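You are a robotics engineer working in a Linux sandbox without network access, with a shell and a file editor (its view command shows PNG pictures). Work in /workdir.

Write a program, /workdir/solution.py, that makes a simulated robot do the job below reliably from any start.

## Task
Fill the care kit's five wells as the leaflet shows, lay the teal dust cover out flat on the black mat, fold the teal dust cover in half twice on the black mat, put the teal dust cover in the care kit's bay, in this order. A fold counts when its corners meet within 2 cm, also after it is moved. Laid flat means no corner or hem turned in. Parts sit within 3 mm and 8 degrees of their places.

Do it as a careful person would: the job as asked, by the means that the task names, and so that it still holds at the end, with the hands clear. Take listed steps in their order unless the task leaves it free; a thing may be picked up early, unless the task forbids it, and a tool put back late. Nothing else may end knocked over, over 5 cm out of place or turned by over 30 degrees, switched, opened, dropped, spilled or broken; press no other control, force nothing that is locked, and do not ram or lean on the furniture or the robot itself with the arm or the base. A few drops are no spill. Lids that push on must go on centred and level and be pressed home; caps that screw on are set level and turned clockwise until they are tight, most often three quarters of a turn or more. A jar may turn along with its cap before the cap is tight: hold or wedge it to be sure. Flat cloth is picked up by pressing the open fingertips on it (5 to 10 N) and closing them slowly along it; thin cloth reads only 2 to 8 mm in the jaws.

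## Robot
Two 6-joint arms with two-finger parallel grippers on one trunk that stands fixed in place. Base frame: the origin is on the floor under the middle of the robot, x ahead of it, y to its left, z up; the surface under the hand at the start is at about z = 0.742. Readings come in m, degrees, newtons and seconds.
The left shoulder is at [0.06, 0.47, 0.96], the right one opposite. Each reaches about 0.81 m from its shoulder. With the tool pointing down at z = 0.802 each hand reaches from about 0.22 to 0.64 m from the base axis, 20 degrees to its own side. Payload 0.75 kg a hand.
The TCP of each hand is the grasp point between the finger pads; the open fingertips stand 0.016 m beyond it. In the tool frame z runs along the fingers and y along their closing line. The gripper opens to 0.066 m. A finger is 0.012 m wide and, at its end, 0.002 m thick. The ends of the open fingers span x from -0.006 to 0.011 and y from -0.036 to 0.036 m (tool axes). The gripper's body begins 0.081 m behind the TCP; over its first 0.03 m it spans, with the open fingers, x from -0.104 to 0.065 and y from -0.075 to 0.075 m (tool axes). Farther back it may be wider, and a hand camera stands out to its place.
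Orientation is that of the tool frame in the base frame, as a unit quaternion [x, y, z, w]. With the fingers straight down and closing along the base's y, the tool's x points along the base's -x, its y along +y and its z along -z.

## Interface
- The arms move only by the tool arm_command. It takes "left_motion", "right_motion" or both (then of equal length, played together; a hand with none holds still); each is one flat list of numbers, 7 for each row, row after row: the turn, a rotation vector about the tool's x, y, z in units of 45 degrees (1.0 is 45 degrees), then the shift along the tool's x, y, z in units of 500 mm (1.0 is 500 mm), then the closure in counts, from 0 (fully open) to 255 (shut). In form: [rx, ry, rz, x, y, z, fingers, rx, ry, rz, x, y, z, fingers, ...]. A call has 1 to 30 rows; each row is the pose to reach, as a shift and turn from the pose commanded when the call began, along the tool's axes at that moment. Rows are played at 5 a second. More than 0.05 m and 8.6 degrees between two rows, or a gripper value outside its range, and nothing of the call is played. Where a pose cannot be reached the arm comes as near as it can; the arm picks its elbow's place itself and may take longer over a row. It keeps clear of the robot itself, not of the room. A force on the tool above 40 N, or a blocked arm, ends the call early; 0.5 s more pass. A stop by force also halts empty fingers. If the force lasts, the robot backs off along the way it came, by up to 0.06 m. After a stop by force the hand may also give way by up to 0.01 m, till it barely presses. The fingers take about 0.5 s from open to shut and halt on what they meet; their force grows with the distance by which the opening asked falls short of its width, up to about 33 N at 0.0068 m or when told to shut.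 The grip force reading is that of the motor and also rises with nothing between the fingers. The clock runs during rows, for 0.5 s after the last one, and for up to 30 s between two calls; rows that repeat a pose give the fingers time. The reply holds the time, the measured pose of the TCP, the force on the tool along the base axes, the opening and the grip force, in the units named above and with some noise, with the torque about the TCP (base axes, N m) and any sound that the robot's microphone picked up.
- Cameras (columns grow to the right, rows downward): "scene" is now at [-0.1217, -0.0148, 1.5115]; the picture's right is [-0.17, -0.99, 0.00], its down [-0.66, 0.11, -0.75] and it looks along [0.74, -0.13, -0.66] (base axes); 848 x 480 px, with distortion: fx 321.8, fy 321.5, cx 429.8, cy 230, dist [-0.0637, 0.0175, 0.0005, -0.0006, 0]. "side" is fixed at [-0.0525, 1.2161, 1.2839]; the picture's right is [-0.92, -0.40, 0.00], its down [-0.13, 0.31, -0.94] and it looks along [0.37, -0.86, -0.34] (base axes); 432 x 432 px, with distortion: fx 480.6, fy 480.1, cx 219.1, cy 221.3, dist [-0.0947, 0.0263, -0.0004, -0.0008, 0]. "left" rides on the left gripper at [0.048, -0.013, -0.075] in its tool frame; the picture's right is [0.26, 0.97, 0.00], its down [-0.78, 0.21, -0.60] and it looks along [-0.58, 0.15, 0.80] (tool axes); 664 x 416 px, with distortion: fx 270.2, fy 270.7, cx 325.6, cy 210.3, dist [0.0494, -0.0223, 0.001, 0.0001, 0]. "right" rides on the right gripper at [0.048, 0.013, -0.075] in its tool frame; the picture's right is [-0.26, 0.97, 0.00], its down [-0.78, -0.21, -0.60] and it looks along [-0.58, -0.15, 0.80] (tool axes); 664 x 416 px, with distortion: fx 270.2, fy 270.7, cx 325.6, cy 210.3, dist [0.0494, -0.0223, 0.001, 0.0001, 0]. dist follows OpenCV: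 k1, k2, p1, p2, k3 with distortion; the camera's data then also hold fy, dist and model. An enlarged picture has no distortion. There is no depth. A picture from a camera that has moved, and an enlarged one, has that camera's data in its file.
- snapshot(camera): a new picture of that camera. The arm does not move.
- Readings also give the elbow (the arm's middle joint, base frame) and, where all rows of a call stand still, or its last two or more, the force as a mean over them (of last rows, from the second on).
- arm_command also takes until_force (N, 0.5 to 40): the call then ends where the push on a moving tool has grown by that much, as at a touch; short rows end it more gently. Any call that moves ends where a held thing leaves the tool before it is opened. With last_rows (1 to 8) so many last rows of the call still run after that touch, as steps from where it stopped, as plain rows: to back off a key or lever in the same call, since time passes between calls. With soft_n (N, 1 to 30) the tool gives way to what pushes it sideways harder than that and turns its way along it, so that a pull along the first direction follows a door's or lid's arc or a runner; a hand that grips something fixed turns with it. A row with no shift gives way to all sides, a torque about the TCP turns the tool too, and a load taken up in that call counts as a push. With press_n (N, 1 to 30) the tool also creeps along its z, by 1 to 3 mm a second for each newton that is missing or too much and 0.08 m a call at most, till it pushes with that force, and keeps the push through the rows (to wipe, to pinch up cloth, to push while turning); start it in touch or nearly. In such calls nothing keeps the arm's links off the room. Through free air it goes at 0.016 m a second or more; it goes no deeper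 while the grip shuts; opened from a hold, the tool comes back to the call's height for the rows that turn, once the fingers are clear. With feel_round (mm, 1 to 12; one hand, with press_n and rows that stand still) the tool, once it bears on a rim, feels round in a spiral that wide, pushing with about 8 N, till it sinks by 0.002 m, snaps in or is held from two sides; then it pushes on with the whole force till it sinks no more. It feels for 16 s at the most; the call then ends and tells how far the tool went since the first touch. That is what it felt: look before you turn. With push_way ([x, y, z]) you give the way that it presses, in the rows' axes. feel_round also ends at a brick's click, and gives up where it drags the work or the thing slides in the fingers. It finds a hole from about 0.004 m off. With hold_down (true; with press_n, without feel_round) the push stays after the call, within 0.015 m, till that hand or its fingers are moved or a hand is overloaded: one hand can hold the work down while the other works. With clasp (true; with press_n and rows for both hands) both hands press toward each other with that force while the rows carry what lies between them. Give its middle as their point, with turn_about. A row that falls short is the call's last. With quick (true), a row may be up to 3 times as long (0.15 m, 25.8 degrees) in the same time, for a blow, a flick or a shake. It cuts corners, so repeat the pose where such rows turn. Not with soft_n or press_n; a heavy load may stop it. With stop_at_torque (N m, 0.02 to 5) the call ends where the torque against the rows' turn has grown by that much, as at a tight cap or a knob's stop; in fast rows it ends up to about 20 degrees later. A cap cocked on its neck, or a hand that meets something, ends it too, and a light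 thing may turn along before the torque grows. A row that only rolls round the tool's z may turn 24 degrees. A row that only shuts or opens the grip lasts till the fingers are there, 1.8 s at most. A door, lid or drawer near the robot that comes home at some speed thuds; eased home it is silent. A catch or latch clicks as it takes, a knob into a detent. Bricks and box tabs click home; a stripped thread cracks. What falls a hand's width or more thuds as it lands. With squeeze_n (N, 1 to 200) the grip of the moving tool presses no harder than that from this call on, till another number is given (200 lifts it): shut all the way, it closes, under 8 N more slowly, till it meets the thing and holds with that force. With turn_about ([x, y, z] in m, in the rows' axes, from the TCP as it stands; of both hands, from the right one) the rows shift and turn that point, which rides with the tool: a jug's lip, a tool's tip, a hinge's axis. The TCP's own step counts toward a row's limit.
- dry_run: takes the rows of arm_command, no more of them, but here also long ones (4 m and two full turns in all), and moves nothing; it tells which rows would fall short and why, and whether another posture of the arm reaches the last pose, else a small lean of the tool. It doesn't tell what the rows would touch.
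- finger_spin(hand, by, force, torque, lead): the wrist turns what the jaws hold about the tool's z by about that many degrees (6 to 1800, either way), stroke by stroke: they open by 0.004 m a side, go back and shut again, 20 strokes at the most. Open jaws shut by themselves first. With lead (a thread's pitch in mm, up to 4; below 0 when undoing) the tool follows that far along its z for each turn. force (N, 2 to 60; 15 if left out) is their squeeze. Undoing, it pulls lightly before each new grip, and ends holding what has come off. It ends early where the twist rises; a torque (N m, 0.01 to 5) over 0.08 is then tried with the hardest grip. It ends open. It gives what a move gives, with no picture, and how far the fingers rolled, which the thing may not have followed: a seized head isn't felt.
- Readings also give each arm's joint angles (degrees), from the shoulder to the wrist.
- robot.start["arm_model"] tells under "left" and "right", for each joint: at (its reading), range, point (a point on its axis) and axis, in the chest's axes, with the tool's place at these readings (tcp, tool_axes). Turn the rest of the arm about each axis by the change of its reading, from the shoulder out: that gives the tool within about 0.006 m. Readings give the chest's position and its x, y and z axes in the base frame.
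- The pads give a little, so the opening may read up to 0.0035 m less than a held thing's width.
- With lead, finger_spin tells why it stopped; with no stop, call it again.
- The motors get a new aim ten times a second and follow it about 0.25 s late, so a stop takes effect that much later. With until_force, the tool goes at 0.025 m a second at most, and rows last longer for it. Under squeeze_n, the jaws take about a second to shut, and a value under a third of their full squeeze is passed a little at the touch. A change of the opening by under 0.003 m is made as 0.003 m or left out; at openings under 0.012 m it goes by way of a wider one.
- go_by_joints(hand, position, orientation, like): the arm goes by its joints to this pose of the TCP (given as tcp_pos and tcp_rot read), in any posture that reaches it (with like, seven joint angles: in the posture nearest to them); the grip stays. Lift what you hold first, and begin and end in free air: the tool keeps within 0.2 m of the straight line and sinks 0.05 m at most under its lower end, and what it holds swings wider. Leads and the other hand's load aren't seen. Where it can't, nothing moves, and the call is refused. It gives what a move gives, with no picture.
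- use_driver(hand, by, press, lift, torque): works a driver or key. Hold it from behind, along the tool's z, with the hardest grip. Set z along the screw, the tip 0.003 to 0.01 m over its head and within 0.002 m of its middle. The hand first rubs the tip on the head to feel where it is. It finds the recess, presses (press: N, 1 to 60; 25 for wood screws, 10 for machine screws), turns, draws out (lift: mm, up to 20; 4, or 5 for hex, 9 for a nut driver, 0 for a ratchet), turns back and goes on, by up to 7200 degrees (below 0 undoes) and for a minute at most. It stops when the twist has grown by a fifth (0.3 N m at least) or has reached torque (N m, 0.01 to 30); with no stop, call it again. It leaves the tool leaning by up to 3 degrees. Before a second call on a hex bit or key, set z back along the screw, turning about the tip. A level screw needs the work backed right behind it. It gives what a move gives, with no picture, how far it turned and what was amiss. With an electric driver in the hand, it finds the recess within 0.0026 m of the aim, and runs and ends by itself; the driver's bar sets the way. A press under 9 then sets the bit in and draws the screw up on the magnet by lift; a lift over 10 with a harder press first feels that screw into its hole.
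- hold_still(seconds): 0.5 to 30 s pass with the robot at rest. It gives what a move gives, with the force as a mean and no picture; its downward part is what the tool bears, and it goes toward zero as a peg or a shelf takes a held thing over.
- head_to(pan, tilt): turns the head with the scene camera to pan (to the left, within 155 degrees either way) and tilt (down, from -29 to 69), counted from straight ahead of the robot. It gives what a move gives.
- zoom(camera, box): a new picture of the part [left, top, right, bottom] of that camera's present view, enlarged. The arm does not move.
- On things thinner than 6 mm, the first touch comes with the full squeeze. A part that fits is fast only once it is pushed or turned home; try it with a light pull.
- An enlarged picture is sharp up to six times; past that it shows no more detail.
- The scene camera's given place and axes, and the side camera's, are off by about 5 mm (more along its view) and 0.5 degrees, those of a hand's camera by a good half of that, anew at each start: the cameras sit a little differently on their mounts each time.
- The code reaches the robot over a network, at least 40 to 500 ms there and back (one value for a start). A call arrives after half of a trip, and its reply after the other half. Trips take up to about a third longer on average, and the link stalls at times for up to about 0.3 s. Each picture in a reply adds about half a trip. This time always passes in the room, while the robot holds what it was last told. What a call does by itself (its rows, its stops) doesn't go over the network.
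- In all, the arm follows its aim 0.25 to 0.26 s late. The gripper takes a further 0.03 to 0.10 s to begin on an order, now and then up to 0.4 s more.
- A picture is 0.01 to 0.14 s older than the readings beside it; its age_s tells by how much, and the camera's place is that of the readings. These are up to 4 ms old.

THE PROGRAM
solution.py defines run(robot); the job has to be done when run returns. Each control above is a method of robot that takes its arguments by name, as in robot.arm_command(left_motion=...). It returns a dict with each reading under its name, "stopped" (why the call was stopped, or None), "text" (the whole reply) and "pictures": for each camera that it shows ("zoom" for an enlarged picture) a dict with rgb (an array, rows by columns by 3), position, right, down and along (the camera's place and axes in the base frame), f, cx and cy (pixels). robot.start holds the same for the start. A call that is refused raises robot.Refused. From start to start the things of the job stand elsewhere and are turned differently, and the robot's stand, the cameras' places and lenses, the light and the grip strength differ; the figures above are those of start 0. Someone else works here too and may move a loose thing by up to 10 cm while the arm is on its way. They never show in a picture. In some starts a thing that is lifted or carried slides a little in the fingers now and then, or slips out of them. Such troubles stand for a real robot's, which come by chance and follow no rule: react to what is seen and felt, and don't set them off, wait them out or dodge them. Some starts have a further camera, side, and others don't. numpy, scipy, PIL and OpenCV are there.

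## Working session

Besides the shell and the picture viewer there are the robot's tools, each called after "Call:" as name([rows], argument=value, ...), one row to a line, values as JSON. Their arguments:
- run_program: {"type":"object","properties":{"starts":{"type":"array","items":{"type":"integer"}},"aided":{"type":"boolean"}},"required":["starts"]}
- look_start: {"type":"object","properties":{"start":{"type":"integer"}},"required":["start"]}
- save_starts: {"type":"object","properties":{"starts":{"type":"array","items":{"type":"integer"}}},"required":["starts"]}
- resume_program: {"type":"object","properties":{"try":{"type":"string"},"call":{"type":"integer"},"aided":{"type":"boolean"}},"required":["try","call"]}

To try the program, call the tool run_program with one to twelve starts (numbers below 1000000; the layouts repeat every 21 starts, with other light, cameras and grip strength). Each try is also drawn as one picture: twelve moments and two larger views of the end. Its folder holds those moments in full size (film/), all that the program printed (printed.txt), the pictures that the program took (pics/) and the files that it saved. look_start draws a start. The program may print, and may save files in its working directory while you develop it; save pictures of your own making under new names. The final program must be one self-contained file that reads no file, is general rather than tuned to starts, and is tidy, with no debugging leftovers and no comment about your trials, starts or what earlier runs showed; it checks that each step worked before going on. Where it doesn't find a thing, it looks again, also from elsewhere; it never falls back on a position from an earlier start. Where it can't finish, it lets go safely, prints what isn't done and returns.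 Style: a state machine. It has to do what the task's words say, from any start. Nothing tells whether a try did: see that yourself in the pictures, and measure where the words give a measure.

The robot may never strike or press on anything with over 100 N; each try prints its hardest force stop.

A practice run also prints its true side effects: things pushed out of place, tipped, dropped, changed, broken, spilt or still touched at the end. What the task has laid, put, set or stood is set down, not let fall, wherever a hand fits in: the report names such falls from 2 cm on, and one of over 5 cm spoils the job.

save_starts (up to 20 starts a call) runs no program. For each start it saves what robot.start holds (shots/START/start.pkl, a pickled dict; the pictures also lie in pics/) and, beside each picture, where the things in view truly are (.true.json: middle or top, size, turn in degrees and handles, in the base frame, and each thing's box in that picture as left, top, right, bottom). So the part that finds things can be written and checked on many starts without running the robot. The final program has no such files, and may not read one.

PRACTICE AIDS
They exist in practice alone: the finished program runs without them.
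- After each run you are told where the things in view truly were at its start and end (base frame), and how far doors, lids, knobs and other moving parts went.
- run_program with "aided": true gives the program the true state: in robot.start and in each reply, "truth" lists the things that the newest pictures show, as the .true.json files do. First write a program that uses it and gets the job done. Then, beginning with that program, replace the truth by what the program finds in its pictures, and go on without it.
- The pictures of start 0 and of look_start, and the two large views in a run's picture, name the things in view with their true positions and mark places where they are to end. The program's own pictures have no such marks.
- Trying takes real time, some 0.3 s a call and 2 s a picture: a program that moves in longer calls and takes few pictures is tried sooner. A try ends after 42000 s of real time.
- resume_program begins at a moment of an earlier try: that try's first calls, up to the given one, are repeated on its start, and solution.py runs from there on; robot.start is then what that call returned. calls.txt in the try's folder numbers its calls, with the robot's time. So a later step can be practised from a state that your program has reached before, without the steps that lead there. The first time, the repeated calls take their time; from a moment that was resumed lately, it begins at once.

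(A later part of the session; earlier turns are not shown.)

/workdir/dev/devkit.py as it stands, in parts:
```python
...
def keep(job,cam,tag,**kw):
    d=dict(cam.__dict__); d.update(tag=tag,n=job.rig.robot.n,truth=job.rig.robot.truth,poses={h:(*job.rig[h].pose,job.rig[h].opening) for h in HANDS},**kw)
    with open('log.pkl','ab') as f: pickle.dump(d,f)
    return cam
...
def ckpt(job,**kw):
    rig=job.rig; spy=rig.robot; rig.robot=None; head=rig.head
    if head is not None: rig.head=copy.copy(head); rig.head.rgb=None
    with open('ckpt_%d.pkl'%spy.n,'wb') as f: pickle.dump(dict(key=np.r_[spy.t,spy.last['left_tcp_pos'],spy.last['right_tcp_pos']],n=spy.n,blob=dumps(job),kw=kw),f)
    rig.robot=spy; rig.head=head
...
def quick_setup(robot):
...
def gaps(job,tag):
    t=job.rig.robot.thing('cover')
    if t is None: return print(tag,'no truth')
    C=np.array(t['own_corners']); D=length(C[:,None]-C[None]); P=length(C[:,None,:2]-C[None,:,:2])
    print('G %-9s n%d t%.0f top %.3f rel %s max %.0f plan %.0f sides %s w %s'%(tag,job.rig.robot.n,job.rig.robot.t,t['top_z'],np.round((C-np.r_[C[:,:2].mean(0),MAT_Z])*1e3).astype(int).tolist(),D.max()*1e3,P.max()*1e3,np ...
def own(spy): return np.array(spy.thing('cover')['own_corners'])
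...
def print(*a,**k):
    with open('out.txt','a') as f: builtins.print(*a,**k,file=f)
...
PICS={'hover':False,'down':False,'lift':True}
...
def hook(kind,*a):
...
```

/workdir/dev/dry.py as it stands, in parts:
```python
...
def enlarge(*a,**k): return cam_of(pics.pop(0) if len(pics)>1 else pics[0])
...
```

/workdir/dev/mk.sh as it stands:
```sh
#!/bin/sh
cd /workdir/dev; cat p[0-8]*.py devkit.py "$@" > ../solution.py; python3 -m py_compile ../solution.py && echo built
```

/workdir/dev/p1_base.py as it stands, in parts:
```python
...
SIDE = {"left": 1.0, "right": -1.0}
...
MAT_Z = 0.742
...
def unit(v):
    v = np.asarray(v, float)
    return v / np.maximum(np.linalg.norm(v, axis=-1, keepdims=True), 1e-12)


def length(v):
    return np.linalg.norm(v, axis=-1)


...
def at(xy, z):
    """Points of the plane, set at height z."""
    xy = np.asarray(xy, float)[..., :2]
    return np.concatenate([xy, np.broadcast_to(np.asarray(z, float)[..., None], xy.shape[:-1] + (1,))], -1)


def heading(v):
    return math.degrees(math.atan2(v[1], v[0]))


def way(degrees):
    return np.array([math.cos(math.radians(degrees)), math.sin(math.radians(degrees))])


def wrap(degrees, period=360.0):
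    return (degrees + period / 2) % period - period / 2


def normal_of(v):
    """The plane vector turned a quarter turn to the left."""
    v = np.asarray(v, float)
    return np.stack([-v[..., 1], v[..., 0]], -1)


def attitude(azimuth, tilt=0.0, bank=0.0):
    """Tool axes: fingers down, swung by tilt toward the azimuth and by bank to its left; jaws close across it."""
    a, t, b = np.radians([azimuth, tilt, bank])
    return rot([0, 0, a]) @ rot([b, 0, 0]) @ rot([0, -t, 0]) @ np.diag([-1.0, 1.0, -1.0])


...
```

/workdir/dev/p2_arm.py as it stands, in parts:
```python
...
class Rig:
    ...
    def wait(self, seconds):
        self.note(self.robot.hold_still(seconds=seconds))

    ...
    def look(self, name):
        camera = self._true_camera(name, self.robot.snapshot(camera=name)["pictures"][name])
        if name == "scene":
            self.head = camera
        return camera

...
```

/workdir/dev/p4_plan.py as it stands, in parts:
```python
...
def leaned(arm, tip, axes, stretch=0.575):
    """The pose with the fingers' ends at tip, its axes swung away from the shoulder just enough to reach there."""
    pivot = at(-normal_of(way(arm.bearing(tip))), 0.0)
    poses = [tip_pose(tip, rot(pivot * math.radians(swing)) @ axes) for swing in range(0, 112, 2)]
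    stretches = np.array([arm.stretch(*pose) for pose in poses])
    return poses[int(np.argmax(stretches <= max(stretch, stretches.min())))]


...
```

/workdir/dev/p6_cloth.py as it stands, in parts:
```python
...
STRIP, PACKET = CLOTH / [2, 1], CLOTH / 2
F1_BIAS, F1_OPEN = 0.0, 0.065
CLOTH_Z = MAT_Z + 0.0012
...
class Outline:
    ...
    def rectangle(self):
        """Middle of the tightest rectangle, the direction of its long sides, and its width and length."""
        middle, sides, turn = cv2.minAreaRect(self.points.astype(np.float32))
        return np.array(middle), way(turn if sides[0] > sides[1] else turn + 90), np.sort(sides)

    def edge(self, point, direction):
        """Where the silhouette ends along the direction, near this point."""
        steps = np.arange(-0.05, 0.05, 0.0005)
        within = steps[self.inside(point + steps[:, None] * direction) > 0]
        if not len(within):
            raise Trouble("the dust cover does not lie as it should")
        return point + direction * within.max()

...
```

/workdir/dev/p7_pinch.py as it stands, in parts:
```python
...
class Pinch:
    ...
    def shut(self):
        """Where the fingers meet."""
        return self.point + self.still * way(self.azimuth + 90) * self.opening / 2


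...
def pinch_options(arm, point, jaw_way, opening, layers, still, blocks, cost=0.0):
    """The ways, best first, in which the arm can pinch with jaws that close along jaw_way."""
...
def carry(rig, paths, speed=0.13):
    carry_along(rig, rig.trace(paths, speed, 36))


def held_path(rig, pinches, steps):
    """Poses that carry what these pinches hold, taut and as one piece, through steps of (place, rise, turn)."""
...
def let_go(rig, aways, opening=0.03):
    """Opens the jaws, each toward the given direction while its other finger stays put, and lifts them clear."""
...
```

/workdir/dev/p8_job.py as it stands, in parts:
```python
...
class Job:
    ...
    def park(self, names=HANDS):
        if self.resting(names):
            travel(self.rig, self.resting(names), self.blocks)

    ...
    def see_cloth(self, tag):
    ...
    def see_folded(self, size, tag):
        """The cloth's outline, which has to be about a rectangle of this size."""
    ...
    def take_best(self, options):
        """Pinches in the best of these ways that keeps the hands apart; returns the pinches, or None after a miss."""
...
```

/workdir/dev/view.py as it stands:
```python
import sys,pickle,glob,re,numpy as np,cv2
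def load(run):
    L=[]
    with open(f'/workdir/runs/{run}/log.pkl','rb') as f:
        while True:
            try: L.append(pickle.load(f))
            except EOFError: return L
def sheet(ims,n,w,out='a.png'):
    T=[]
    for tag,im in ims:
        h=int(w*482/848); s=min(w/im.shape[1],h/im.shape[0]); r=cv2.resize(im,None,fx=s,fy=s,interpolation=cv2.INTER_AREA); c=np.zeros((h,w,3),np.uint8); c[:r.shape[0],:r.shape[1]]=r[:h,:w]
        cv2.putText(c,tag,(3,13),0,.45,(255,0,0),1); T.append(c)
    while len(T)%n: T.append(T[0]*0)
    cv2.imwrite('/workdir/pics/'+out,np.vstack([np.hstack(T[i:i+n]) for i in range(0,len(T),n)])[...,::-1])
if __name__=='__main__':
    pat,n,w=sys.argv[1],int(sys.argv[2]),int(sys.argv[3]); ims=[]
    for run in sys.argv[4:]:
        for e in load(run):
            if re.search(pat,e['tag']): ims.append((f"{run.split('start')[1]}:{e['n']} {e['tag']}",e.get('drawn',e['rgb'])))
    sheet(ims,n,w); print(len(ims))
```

View /workdir/pics/a.png

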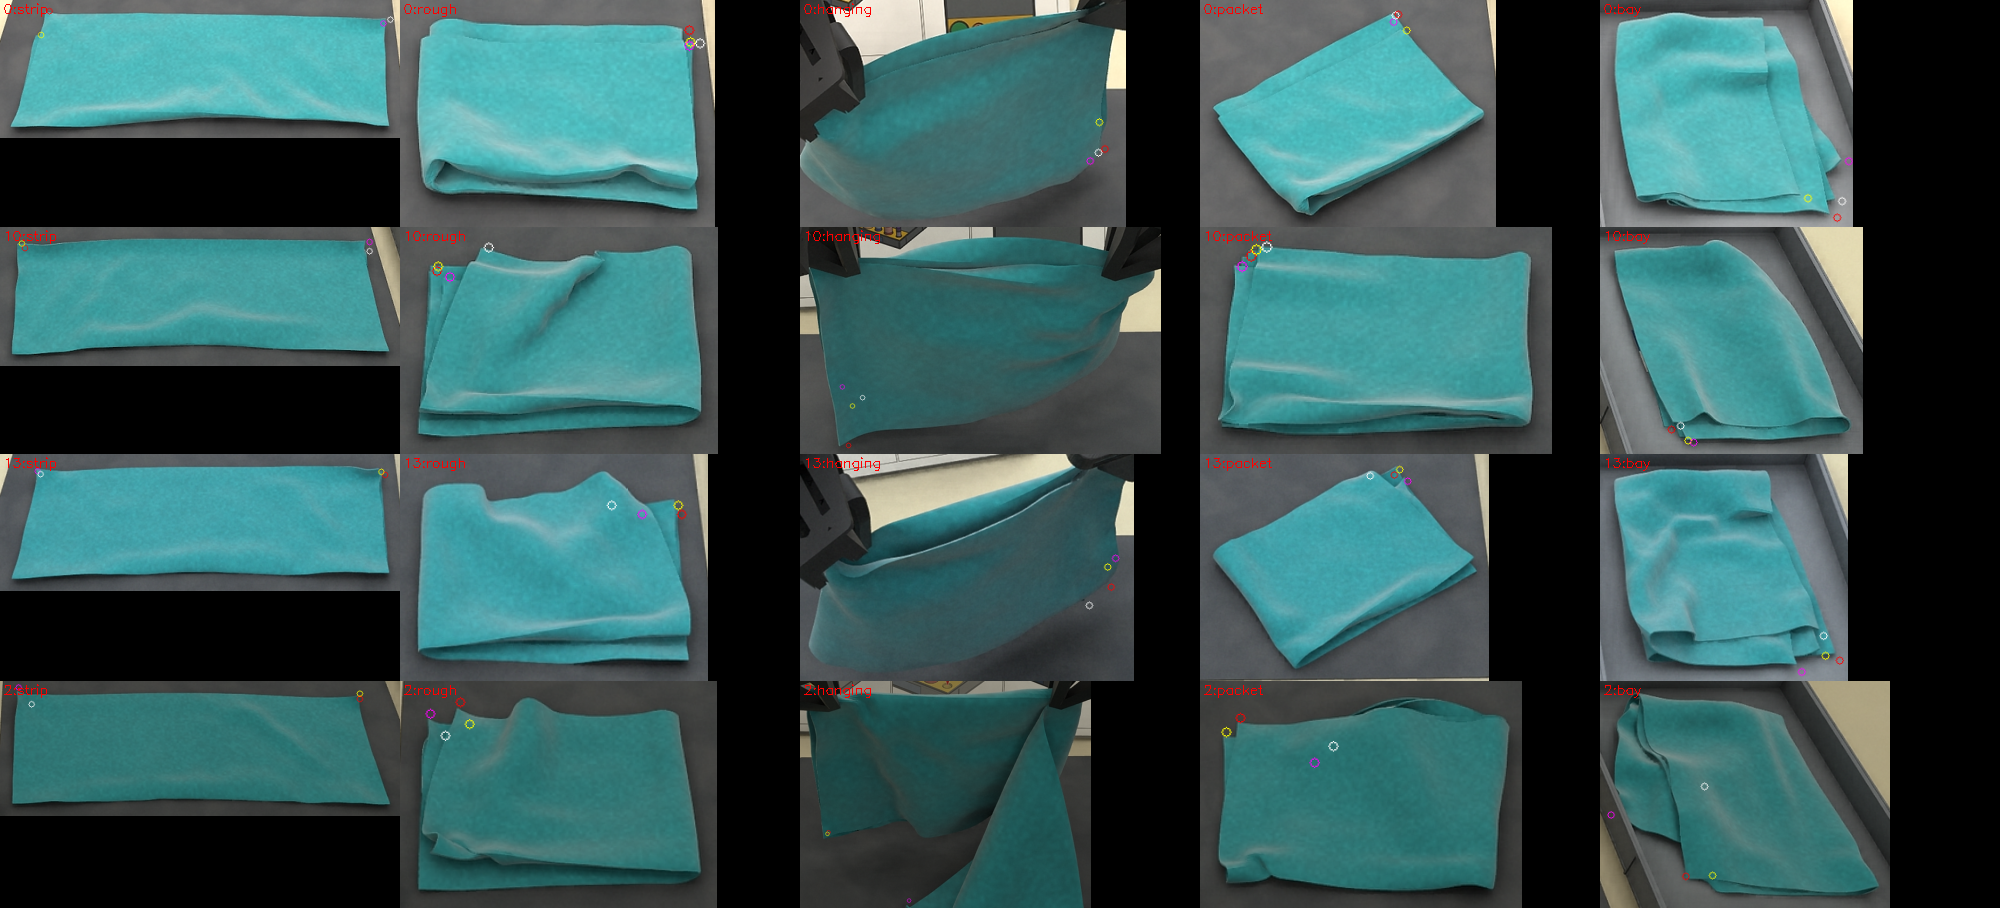

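```bash
cd /workdir/dev; sed -i 's/^F1_BIAS, F1_OPEN = 0.0, 0.065/F1_BIAS, F1_OPEN = 0.002, 0.052/' p6_cloth.py; cat > exp24.py <<'E'
def peek(job,tag):
    C=own(job.rig.robot); m=C.mean(0); keep(job,job.rig.enlarge(np.vstack([C,m+[.05,.07,.02],m-[.05,.07,0]])),tag); gaps(job,tag)
def corner_stow(job,long,short,depth=.022):
    rig=job.rig; cloth=job.see_cloth('packet'); out=unit(long+short); P=cloth.points
    tip=P[np.argmax(P@out)]; peek(job,'before')
    mid=tip-out*depth; sides=[cloth.edge(mid+s*normal_of(out)*.02,s*normal_of(out)) for s in (1,-1)]; print('tip',tip,'chord',length(sides[0]-sides[1]))
    pinches=job.take_best({'right':pinch_options(rig['right'],np.mean(sides,0),heading(out)+90,.065,(0,0),0,job.blocks)})
    if not pinches: return
    peek(job,'gripped')
    S=pinches['right'].shut(); turn=-heading(long); diag=unit(.22*long+.15*short); d=way(heading(diag)+turn); bay=job.kit.bay; G=bay+d*.118; drop=.265
    carry(rig,held_path(rig,pinches,[(S-diag*.04,.1,0),(S-diag*.1,.24,0),(S-diag*.12,drop+.08,0),(G-d*.22+[0,.1],drop+.1,turn),(G-d*.25,drop+.07,turn)]),.12)
    rig.wait(.8); t=rig['right'].tip; keep(job,rig.enlarge(np.array([t+[0,.15,.03],t+[0,-.15,.03],t+[0,.15,-.36],t+[0,-.15,-.36]])),'hung'); gaps(job,'hung')
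    carry(rig,held_path(rig,pinches,[(G-d*b,z,turn) for b,z in ((.25,drop+.01),(.22,drop-.02),(.13,drop-.08),(.05,.09),(.015,.035),(0,.01))]),.07)
    gaps(job,'laid'); keep(job,rig.look('right'),'laid')
    let_go(rig,{'right':np.zeros(2)},.04); job.park(); hook('bay',job); peek(job,'stowed')
def run(robot):
    global JOB
    spy,job,rig=quick_setup(robot); JOB=job; rig.look('scene')
    try: corner_stow(job,-job.spine,-normal_of(job.spine)*np.sign(job.spine[1]))
    except Exception:
        import traceback; print(traceback.format_exc())
E
./mk.sh exp24.py; cat dry.py; python3 dry.py 039_start0 152 039_start0:packet
```

```text
built
# dry.py RUN CALL [logrun tag]: plays solution.py's run() on a kinematic stand-in from a checkpoint; pictures come from a log
import sys,pickle,numpy as np,builtins,os,re
os.makedirs('/tmp/dry',exist_ok=True); os.chdir('/tmp/dry')
G={'__name__':'sol'}; exec(compile(open('/workdir/solution.py').read(),'solution.py','exec'),G); globals().update({k:v for k,v in G.items() if k not in('print',) and not k.startswith('__')})
src=open('/workdir/dev/mock.py').read(); exec(src[src.index('class Mock'):src.index('def top_camera')])
run_,call=sys.argv[1:3]; d=pickle.load(open(f'/workdir/runs/{run_}/ckpt_{call}.pkl','rb')); job=G['loads'](d['blob']); job.kw=d['kw']
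m=Mock(int(run_.split('start')[1])%21); m.held=float(os.environ.get('HELD',.0035)); job.rig.robot=m; m.truth=None; m.last={h+'_torque':[0,0,0] for h in HANDS}
for h in HANDS: m.A[h]=job.rig[h]; m.q[h]=job.rig[h].q.copy(); m.aim[h]=job.rig[h].aim.copy()
sys.path.insert(0,'/workdir/dev'); import view
pics=[e for a in sys.argv[3:] for e in view.load(a.split(':')[0]) if re.search(a.split(':')[1],e['tag'])]
def cam_of(e):
    c=G['Camera'].__new__(G['Camera']); c.__dict__.update(e); return c
def enlarge(*a,**k): return cam_of(pics.pop(0) if len(pics)>1 else pics[0])
job.rig.enlarge=enlarge; job.rig.look=lambda n:cam_of(pics[0])
G['quick_setup']=lambda r:(m,job,job.rig); G['print']=builtins.print; G['keep']=lambda j,c,*a,**k:c; G['corners_txt']=lambda s:''; G['ckpt']=lambda *a,**k:None; G['status']=lambda *a,**k:None; G['variant']=lambda t:int(os.environ.get('VAR',0))
G['gaps']=G['peek']=G['shot']=lambda *a,**k:None
G['run'](m)
g=min([hand_gap(job.rig[h].true_chain(r[h])[:2],.03,job.blocks) for r in m.trace[::2] for h in HANDS]+[1]); b=min([between_hands(*[job.rig[h].true_chain(r[h])[:2] for h in HANDS]) for r in m.trace[::2]]+[1])
print('sim t %.0f calls %d gap %.0f between %.0f minq5 %.2f'%(m.t,m.n,g*1e3,b*1e3,min(abs(r[h][4]) for r in m.trace for h in HANDS)))
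print({h:np.degrees(m.q[h]).round() for h in HANDS},{h:m.A[h].pose for h in HANDS})
SEE packet 0  area 0.0343
   rect (array([0.4098, 0.0259]), array([-0.5606,  0.8281]), array([0.1652, 0.2219]))
tip [ 0.5367 -0.0203] chord 0.04700000000000011
Traceback (most recent call last):
  File "solution.py", line 2327, in run
    try: corner_stow(job,-job.spine,-normal_of(job.spine)*np.sign(job.spine[1]))
         ~~~~~~~~~~~^^^^^^^^^^^^^^^^^^^^^^^^^^^^^^^^^^^^^^^^^^^^^^^^^^^^^^^^^^^^
  File "solution.py", line 2315, in corner_stow
    pinches=job.take_best({'right':pinch_options(rig['right'],np.mean(sides,0),heading(out)+90,.065,(0,0),0,job.blocks)})
  File "solution.py", line 2031, in take_best
    raise Trouble("the hands cannot pinch the dust cover where it lies")
sol.Trouble: the hands cannot pinch the dust cover where it lies
Traceback (most recent call last):
  File "/workdir/dev/dry.py", line 19, in <module>
    print('sim t %.0f calls %d gap %.0f between %.0f minq5 %.2f'%(m.t,m.n,g*1e3,b*1e3,min(abs(r[h][4]) for r in m.trace for h in HANDS)))
                                                                                      ~~~^^^^^^^^^^^^^^^^^^^^^^^^^^^^^^^^^^^^^^^^^^^^^^
ValueError: min() iterable argument is empty
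```

```bash
cd /workdir/dev; sed -i 's/try: corner_stow(job,-job.spine,-normal_of(job.spine)\*np.sign(job.spine\[1\]))/try: print(job.spine); corner_stow(job,-job.spine,-normal_of(job.spine)*np.sign(job.spine[1]))/' exp24.py; ./mk.sh exp24.py; python3 dry.py 039_start0 137 039_start0:rough
```

```text
built
[-0.0021  1.    ]
SEE packet 0  area 0.0359
   rect (array([0.4242, 0.0023]), array([0.0531, 0.9986]), array([0.1759, 0.2237]))
tip [ 0.5026 -0.1037] chord 0.060500000000000095
  PINCH right cost 1.34 [ 0.4862 -0.0891] w 0.065 az -45 tilt 0 (0, 0) 0
BAY 
sim t 40 calls 13 gap 0 between 0 minq5 1.08
{'left': array([-31., -15., 106.,   3.,  89.,  -1.]), 'right': array([-32., -15., 106.,   1.,  89.,  -2.])} {'left': (array([0.3025, 0.61  , 1.0602]), array([[-0.866 , -0.5   ,  0.0005],
       [-0.5   ,  0.866 ,  0.0003],
       [-0.0006,  0.    , -1.    ]])), 'right': (array([ 0.3027, -0.6097,  1.0602]), array([[-0.866 ,  0.5   ,  0.0013],
       [ 0.5   ,  0.866 ,  0.001 ],
       [-0.0006,  0.0015, -1.    ]]))}
```

```bash
cd /workdir/dev; sed -i "s/rig=job.rig; cloth=job.see_cloth('packet'); out/rig=job.rig; job.park(); cloth=job.see_cloth('packet'); out/" exp24.py; sed -i 's/\.03,job.blocks) for r in m.trace/.03,job.blocks[1:]) for r in m.trace/' dry.py; ./mk.sh exp24.py; python3 dry.py 039_start0 137 039_start0:rough | grep "sim t"
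```

```text
built
sim t 45 calls 14 gap 58 between 100 minq5 1.08
```

Call:
resume_program(try="039_start0", call=137, aided=true)

```text
start 0: the program ran to its end; ended at 415 s after 23 calls; force stops 0; side effects: none; picture: runs/040_start0/film.png
truly, at the start (base frame, m): small grease tub middle [0.309, 0.429, 0.764], turned 64.0 degrees; oil dropper bottle middle [0.455, 0.404, 0.789], turned -153.0 degrees; spare tap tube middle [0.472, 0.466, 0.784], turned -106.0 degrees; push grease gun middle [0.605, 0.455, 0.789], turned 47.0 degrees; fuse vial middle [0.557, 0.459, 0.768], turned -100.0 degrees; teal dust cover middle [0.506, 0.051, 0.767], its own corners [[0.529, 0.1, 0.743], [0.612, 0.043, 0.744], [0.464, 0.088, 0.779], [0.361, 0.024, 0.743]], 18% lying open; black mat top [0.48, 0.12, 0.742], turned -90.0 degrees; care kit's bay top [0.515, -0.275, 0.744], turned -90.0 degrees; care kit case middle [0.482, -0.275, 0.757], turned -90.0 degrees
truly, at the end (base frame, m): small grease tub middle [0.309, 0.429, 0.764], turned 64.0 degrees; oil dropper bottle middle [0.455, 0.404, 0.789], turned -153.0 degrees; spare tap tube middle [0.472, 0.466, 0.784], turned -106.0 degrees; push grease gun middle [0.605, 0.455, 0.789], turned 47.0 degrees; fuse vial middle [0.557, 0.459, 0.768], turned -100.0 degrees; teal dust cover middle [0.461, -0.306, 0.759], its own corners [[0.626, -0.197, 0.749], [0.58, -0.219, 0.765], [0.488, -0.265, 0.745], [0.493, -0.295, 0.745]], 25% lying open; black mat top [0.48, 0.12, 0.742], turned -90.0 degrees; care kit's bay top [0.515, -0.275, 0.744], turned -90.0 degrees
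```

```bash
cd /workdir; d=$(ls -d runs/*|tail -1); grep -v "off \[" $d/out.txt | cut -c1-220; cd dev; python3 view.py '.' 3 650 $(basename $d)
```

```text
resumed from (np.float64(0.000500000000000056), '/workdir/runs/039_start0/ckpt_137.pkl')
[-0.0021  1.    ]
SEE packet 140 open 0.26 top 0.775 [[0.501, -0.11, 0.746], [0.484, -0.109, 0.752], [0.485, -0.109, 0.745], [0.485, -0.117, 0.749]] sides [0.018 0.007 0.009 0.018] diag [0.016 0.009] area 0.0359
G packet    n140 t371 top 0.775 rel [[12, 1, 4], [-5, 2, 10], [-4, 2, 3], [-4, -6, 7]] max 18 plan 17 sides [18  7  9 18] w [45.1, 50.4]
   rect (array([0.4242, 0.0023]), array([0.0532, 0.9986]), array([0.1759, 0.2237]))
G before    n141 t371 top 0.775 rel [[12, 1, 4], [-5, 2, 10], [-4, 2, 3], [-4, -6, 7]] max 18 plan 17 sides [18  7  9 18] w [45.1, 50.4]
tip [ 0.5031 -0.1033] chord 0.060500000000000054
  PINCH right cost 1.35 [ 0.4863 -0.089 ] w 0.065 az -45 tilt 0 (0, 0) 0
G gripped   n148 t388 top 0.806 rel [[10, -4, 33], [-5, 14, 56], [-2, 1, 8], [-3, -10, 10]] max 52 plan 24 sides [33 50 11 27] w [45.1, 2.5]
G hung      n152 t398 top 1.088 rel [[-25, -19, 333], [-60, -49, 346], [39, 49, 3], [45, 20, 3]] max 370 plan 139 sides [ 48 370  30 340] w [45.1, 2.5]
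G laid      n154 t406 top 0.803 rel [[79, 48, 13], [33, 25, 19], [-58, -21, 3], [-53, -51, 3]] max 165 plan 165 sides [ 52 103  30 165] w [45.1, 2.5]
BAY open 0.25 top 0.803 [[0.626, -0.197, 0.749], [0.58, -0.219, 0.765], [0.488, -0.265, 0.745], [0.493, -0.295, 0.745]] sides [0.053 0.105 0.03  0.165] diag [0.154 0.117]
G bay       n159 t414 top 0.803 rel [[79, 47, 7], [33, 25, 23], [-59, -21, 3], [-54, -51, 3]] max 165 plan 165 sides [ 53 105  30 165] w [45.1, 40.5]
G stowed    n160 t414 top 0.803 rel [[79, 47, 7], [33, 25, 23], [-59, -21, 3], [-54, -51, 3]] max 165 plan 165 sides [ 53 105  30 165] w [45.1, 40.5]
8
```

View /workdir/pics/a.png

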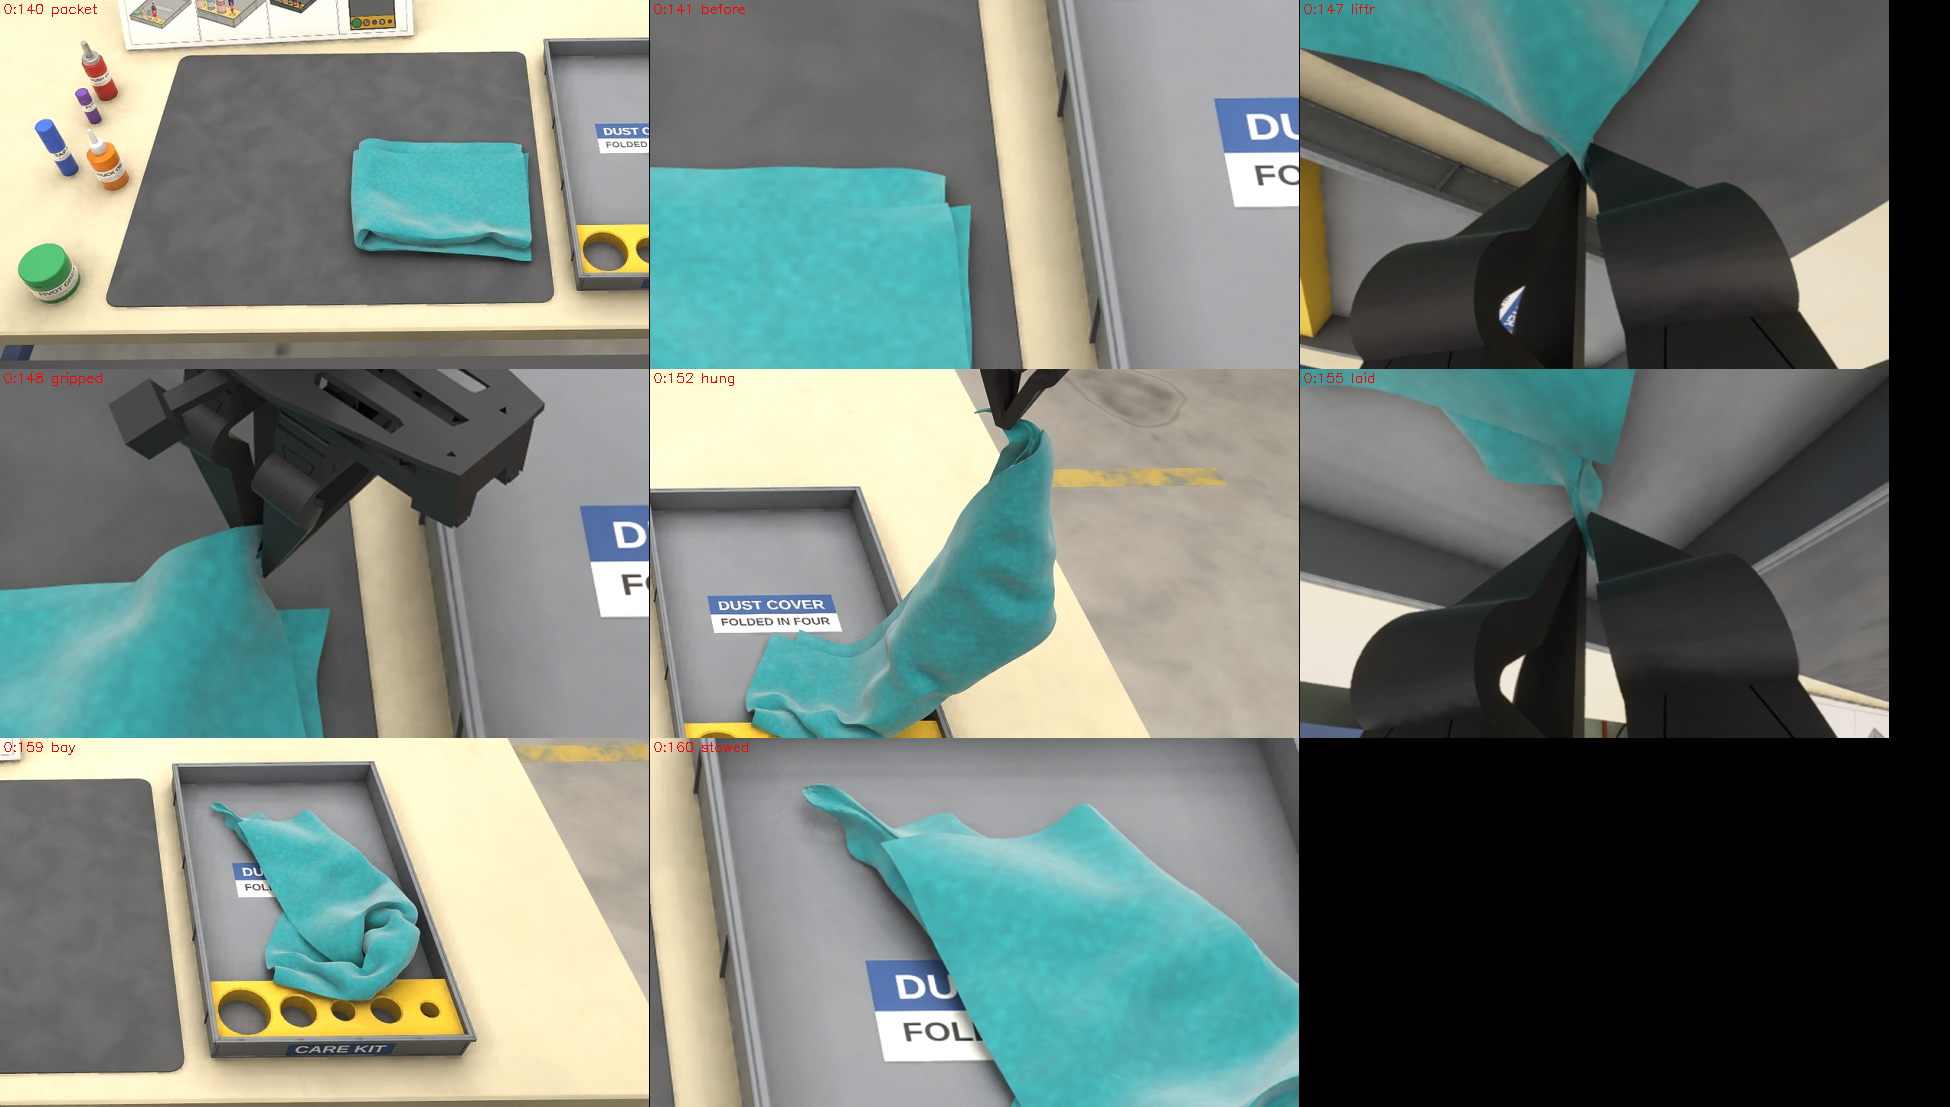

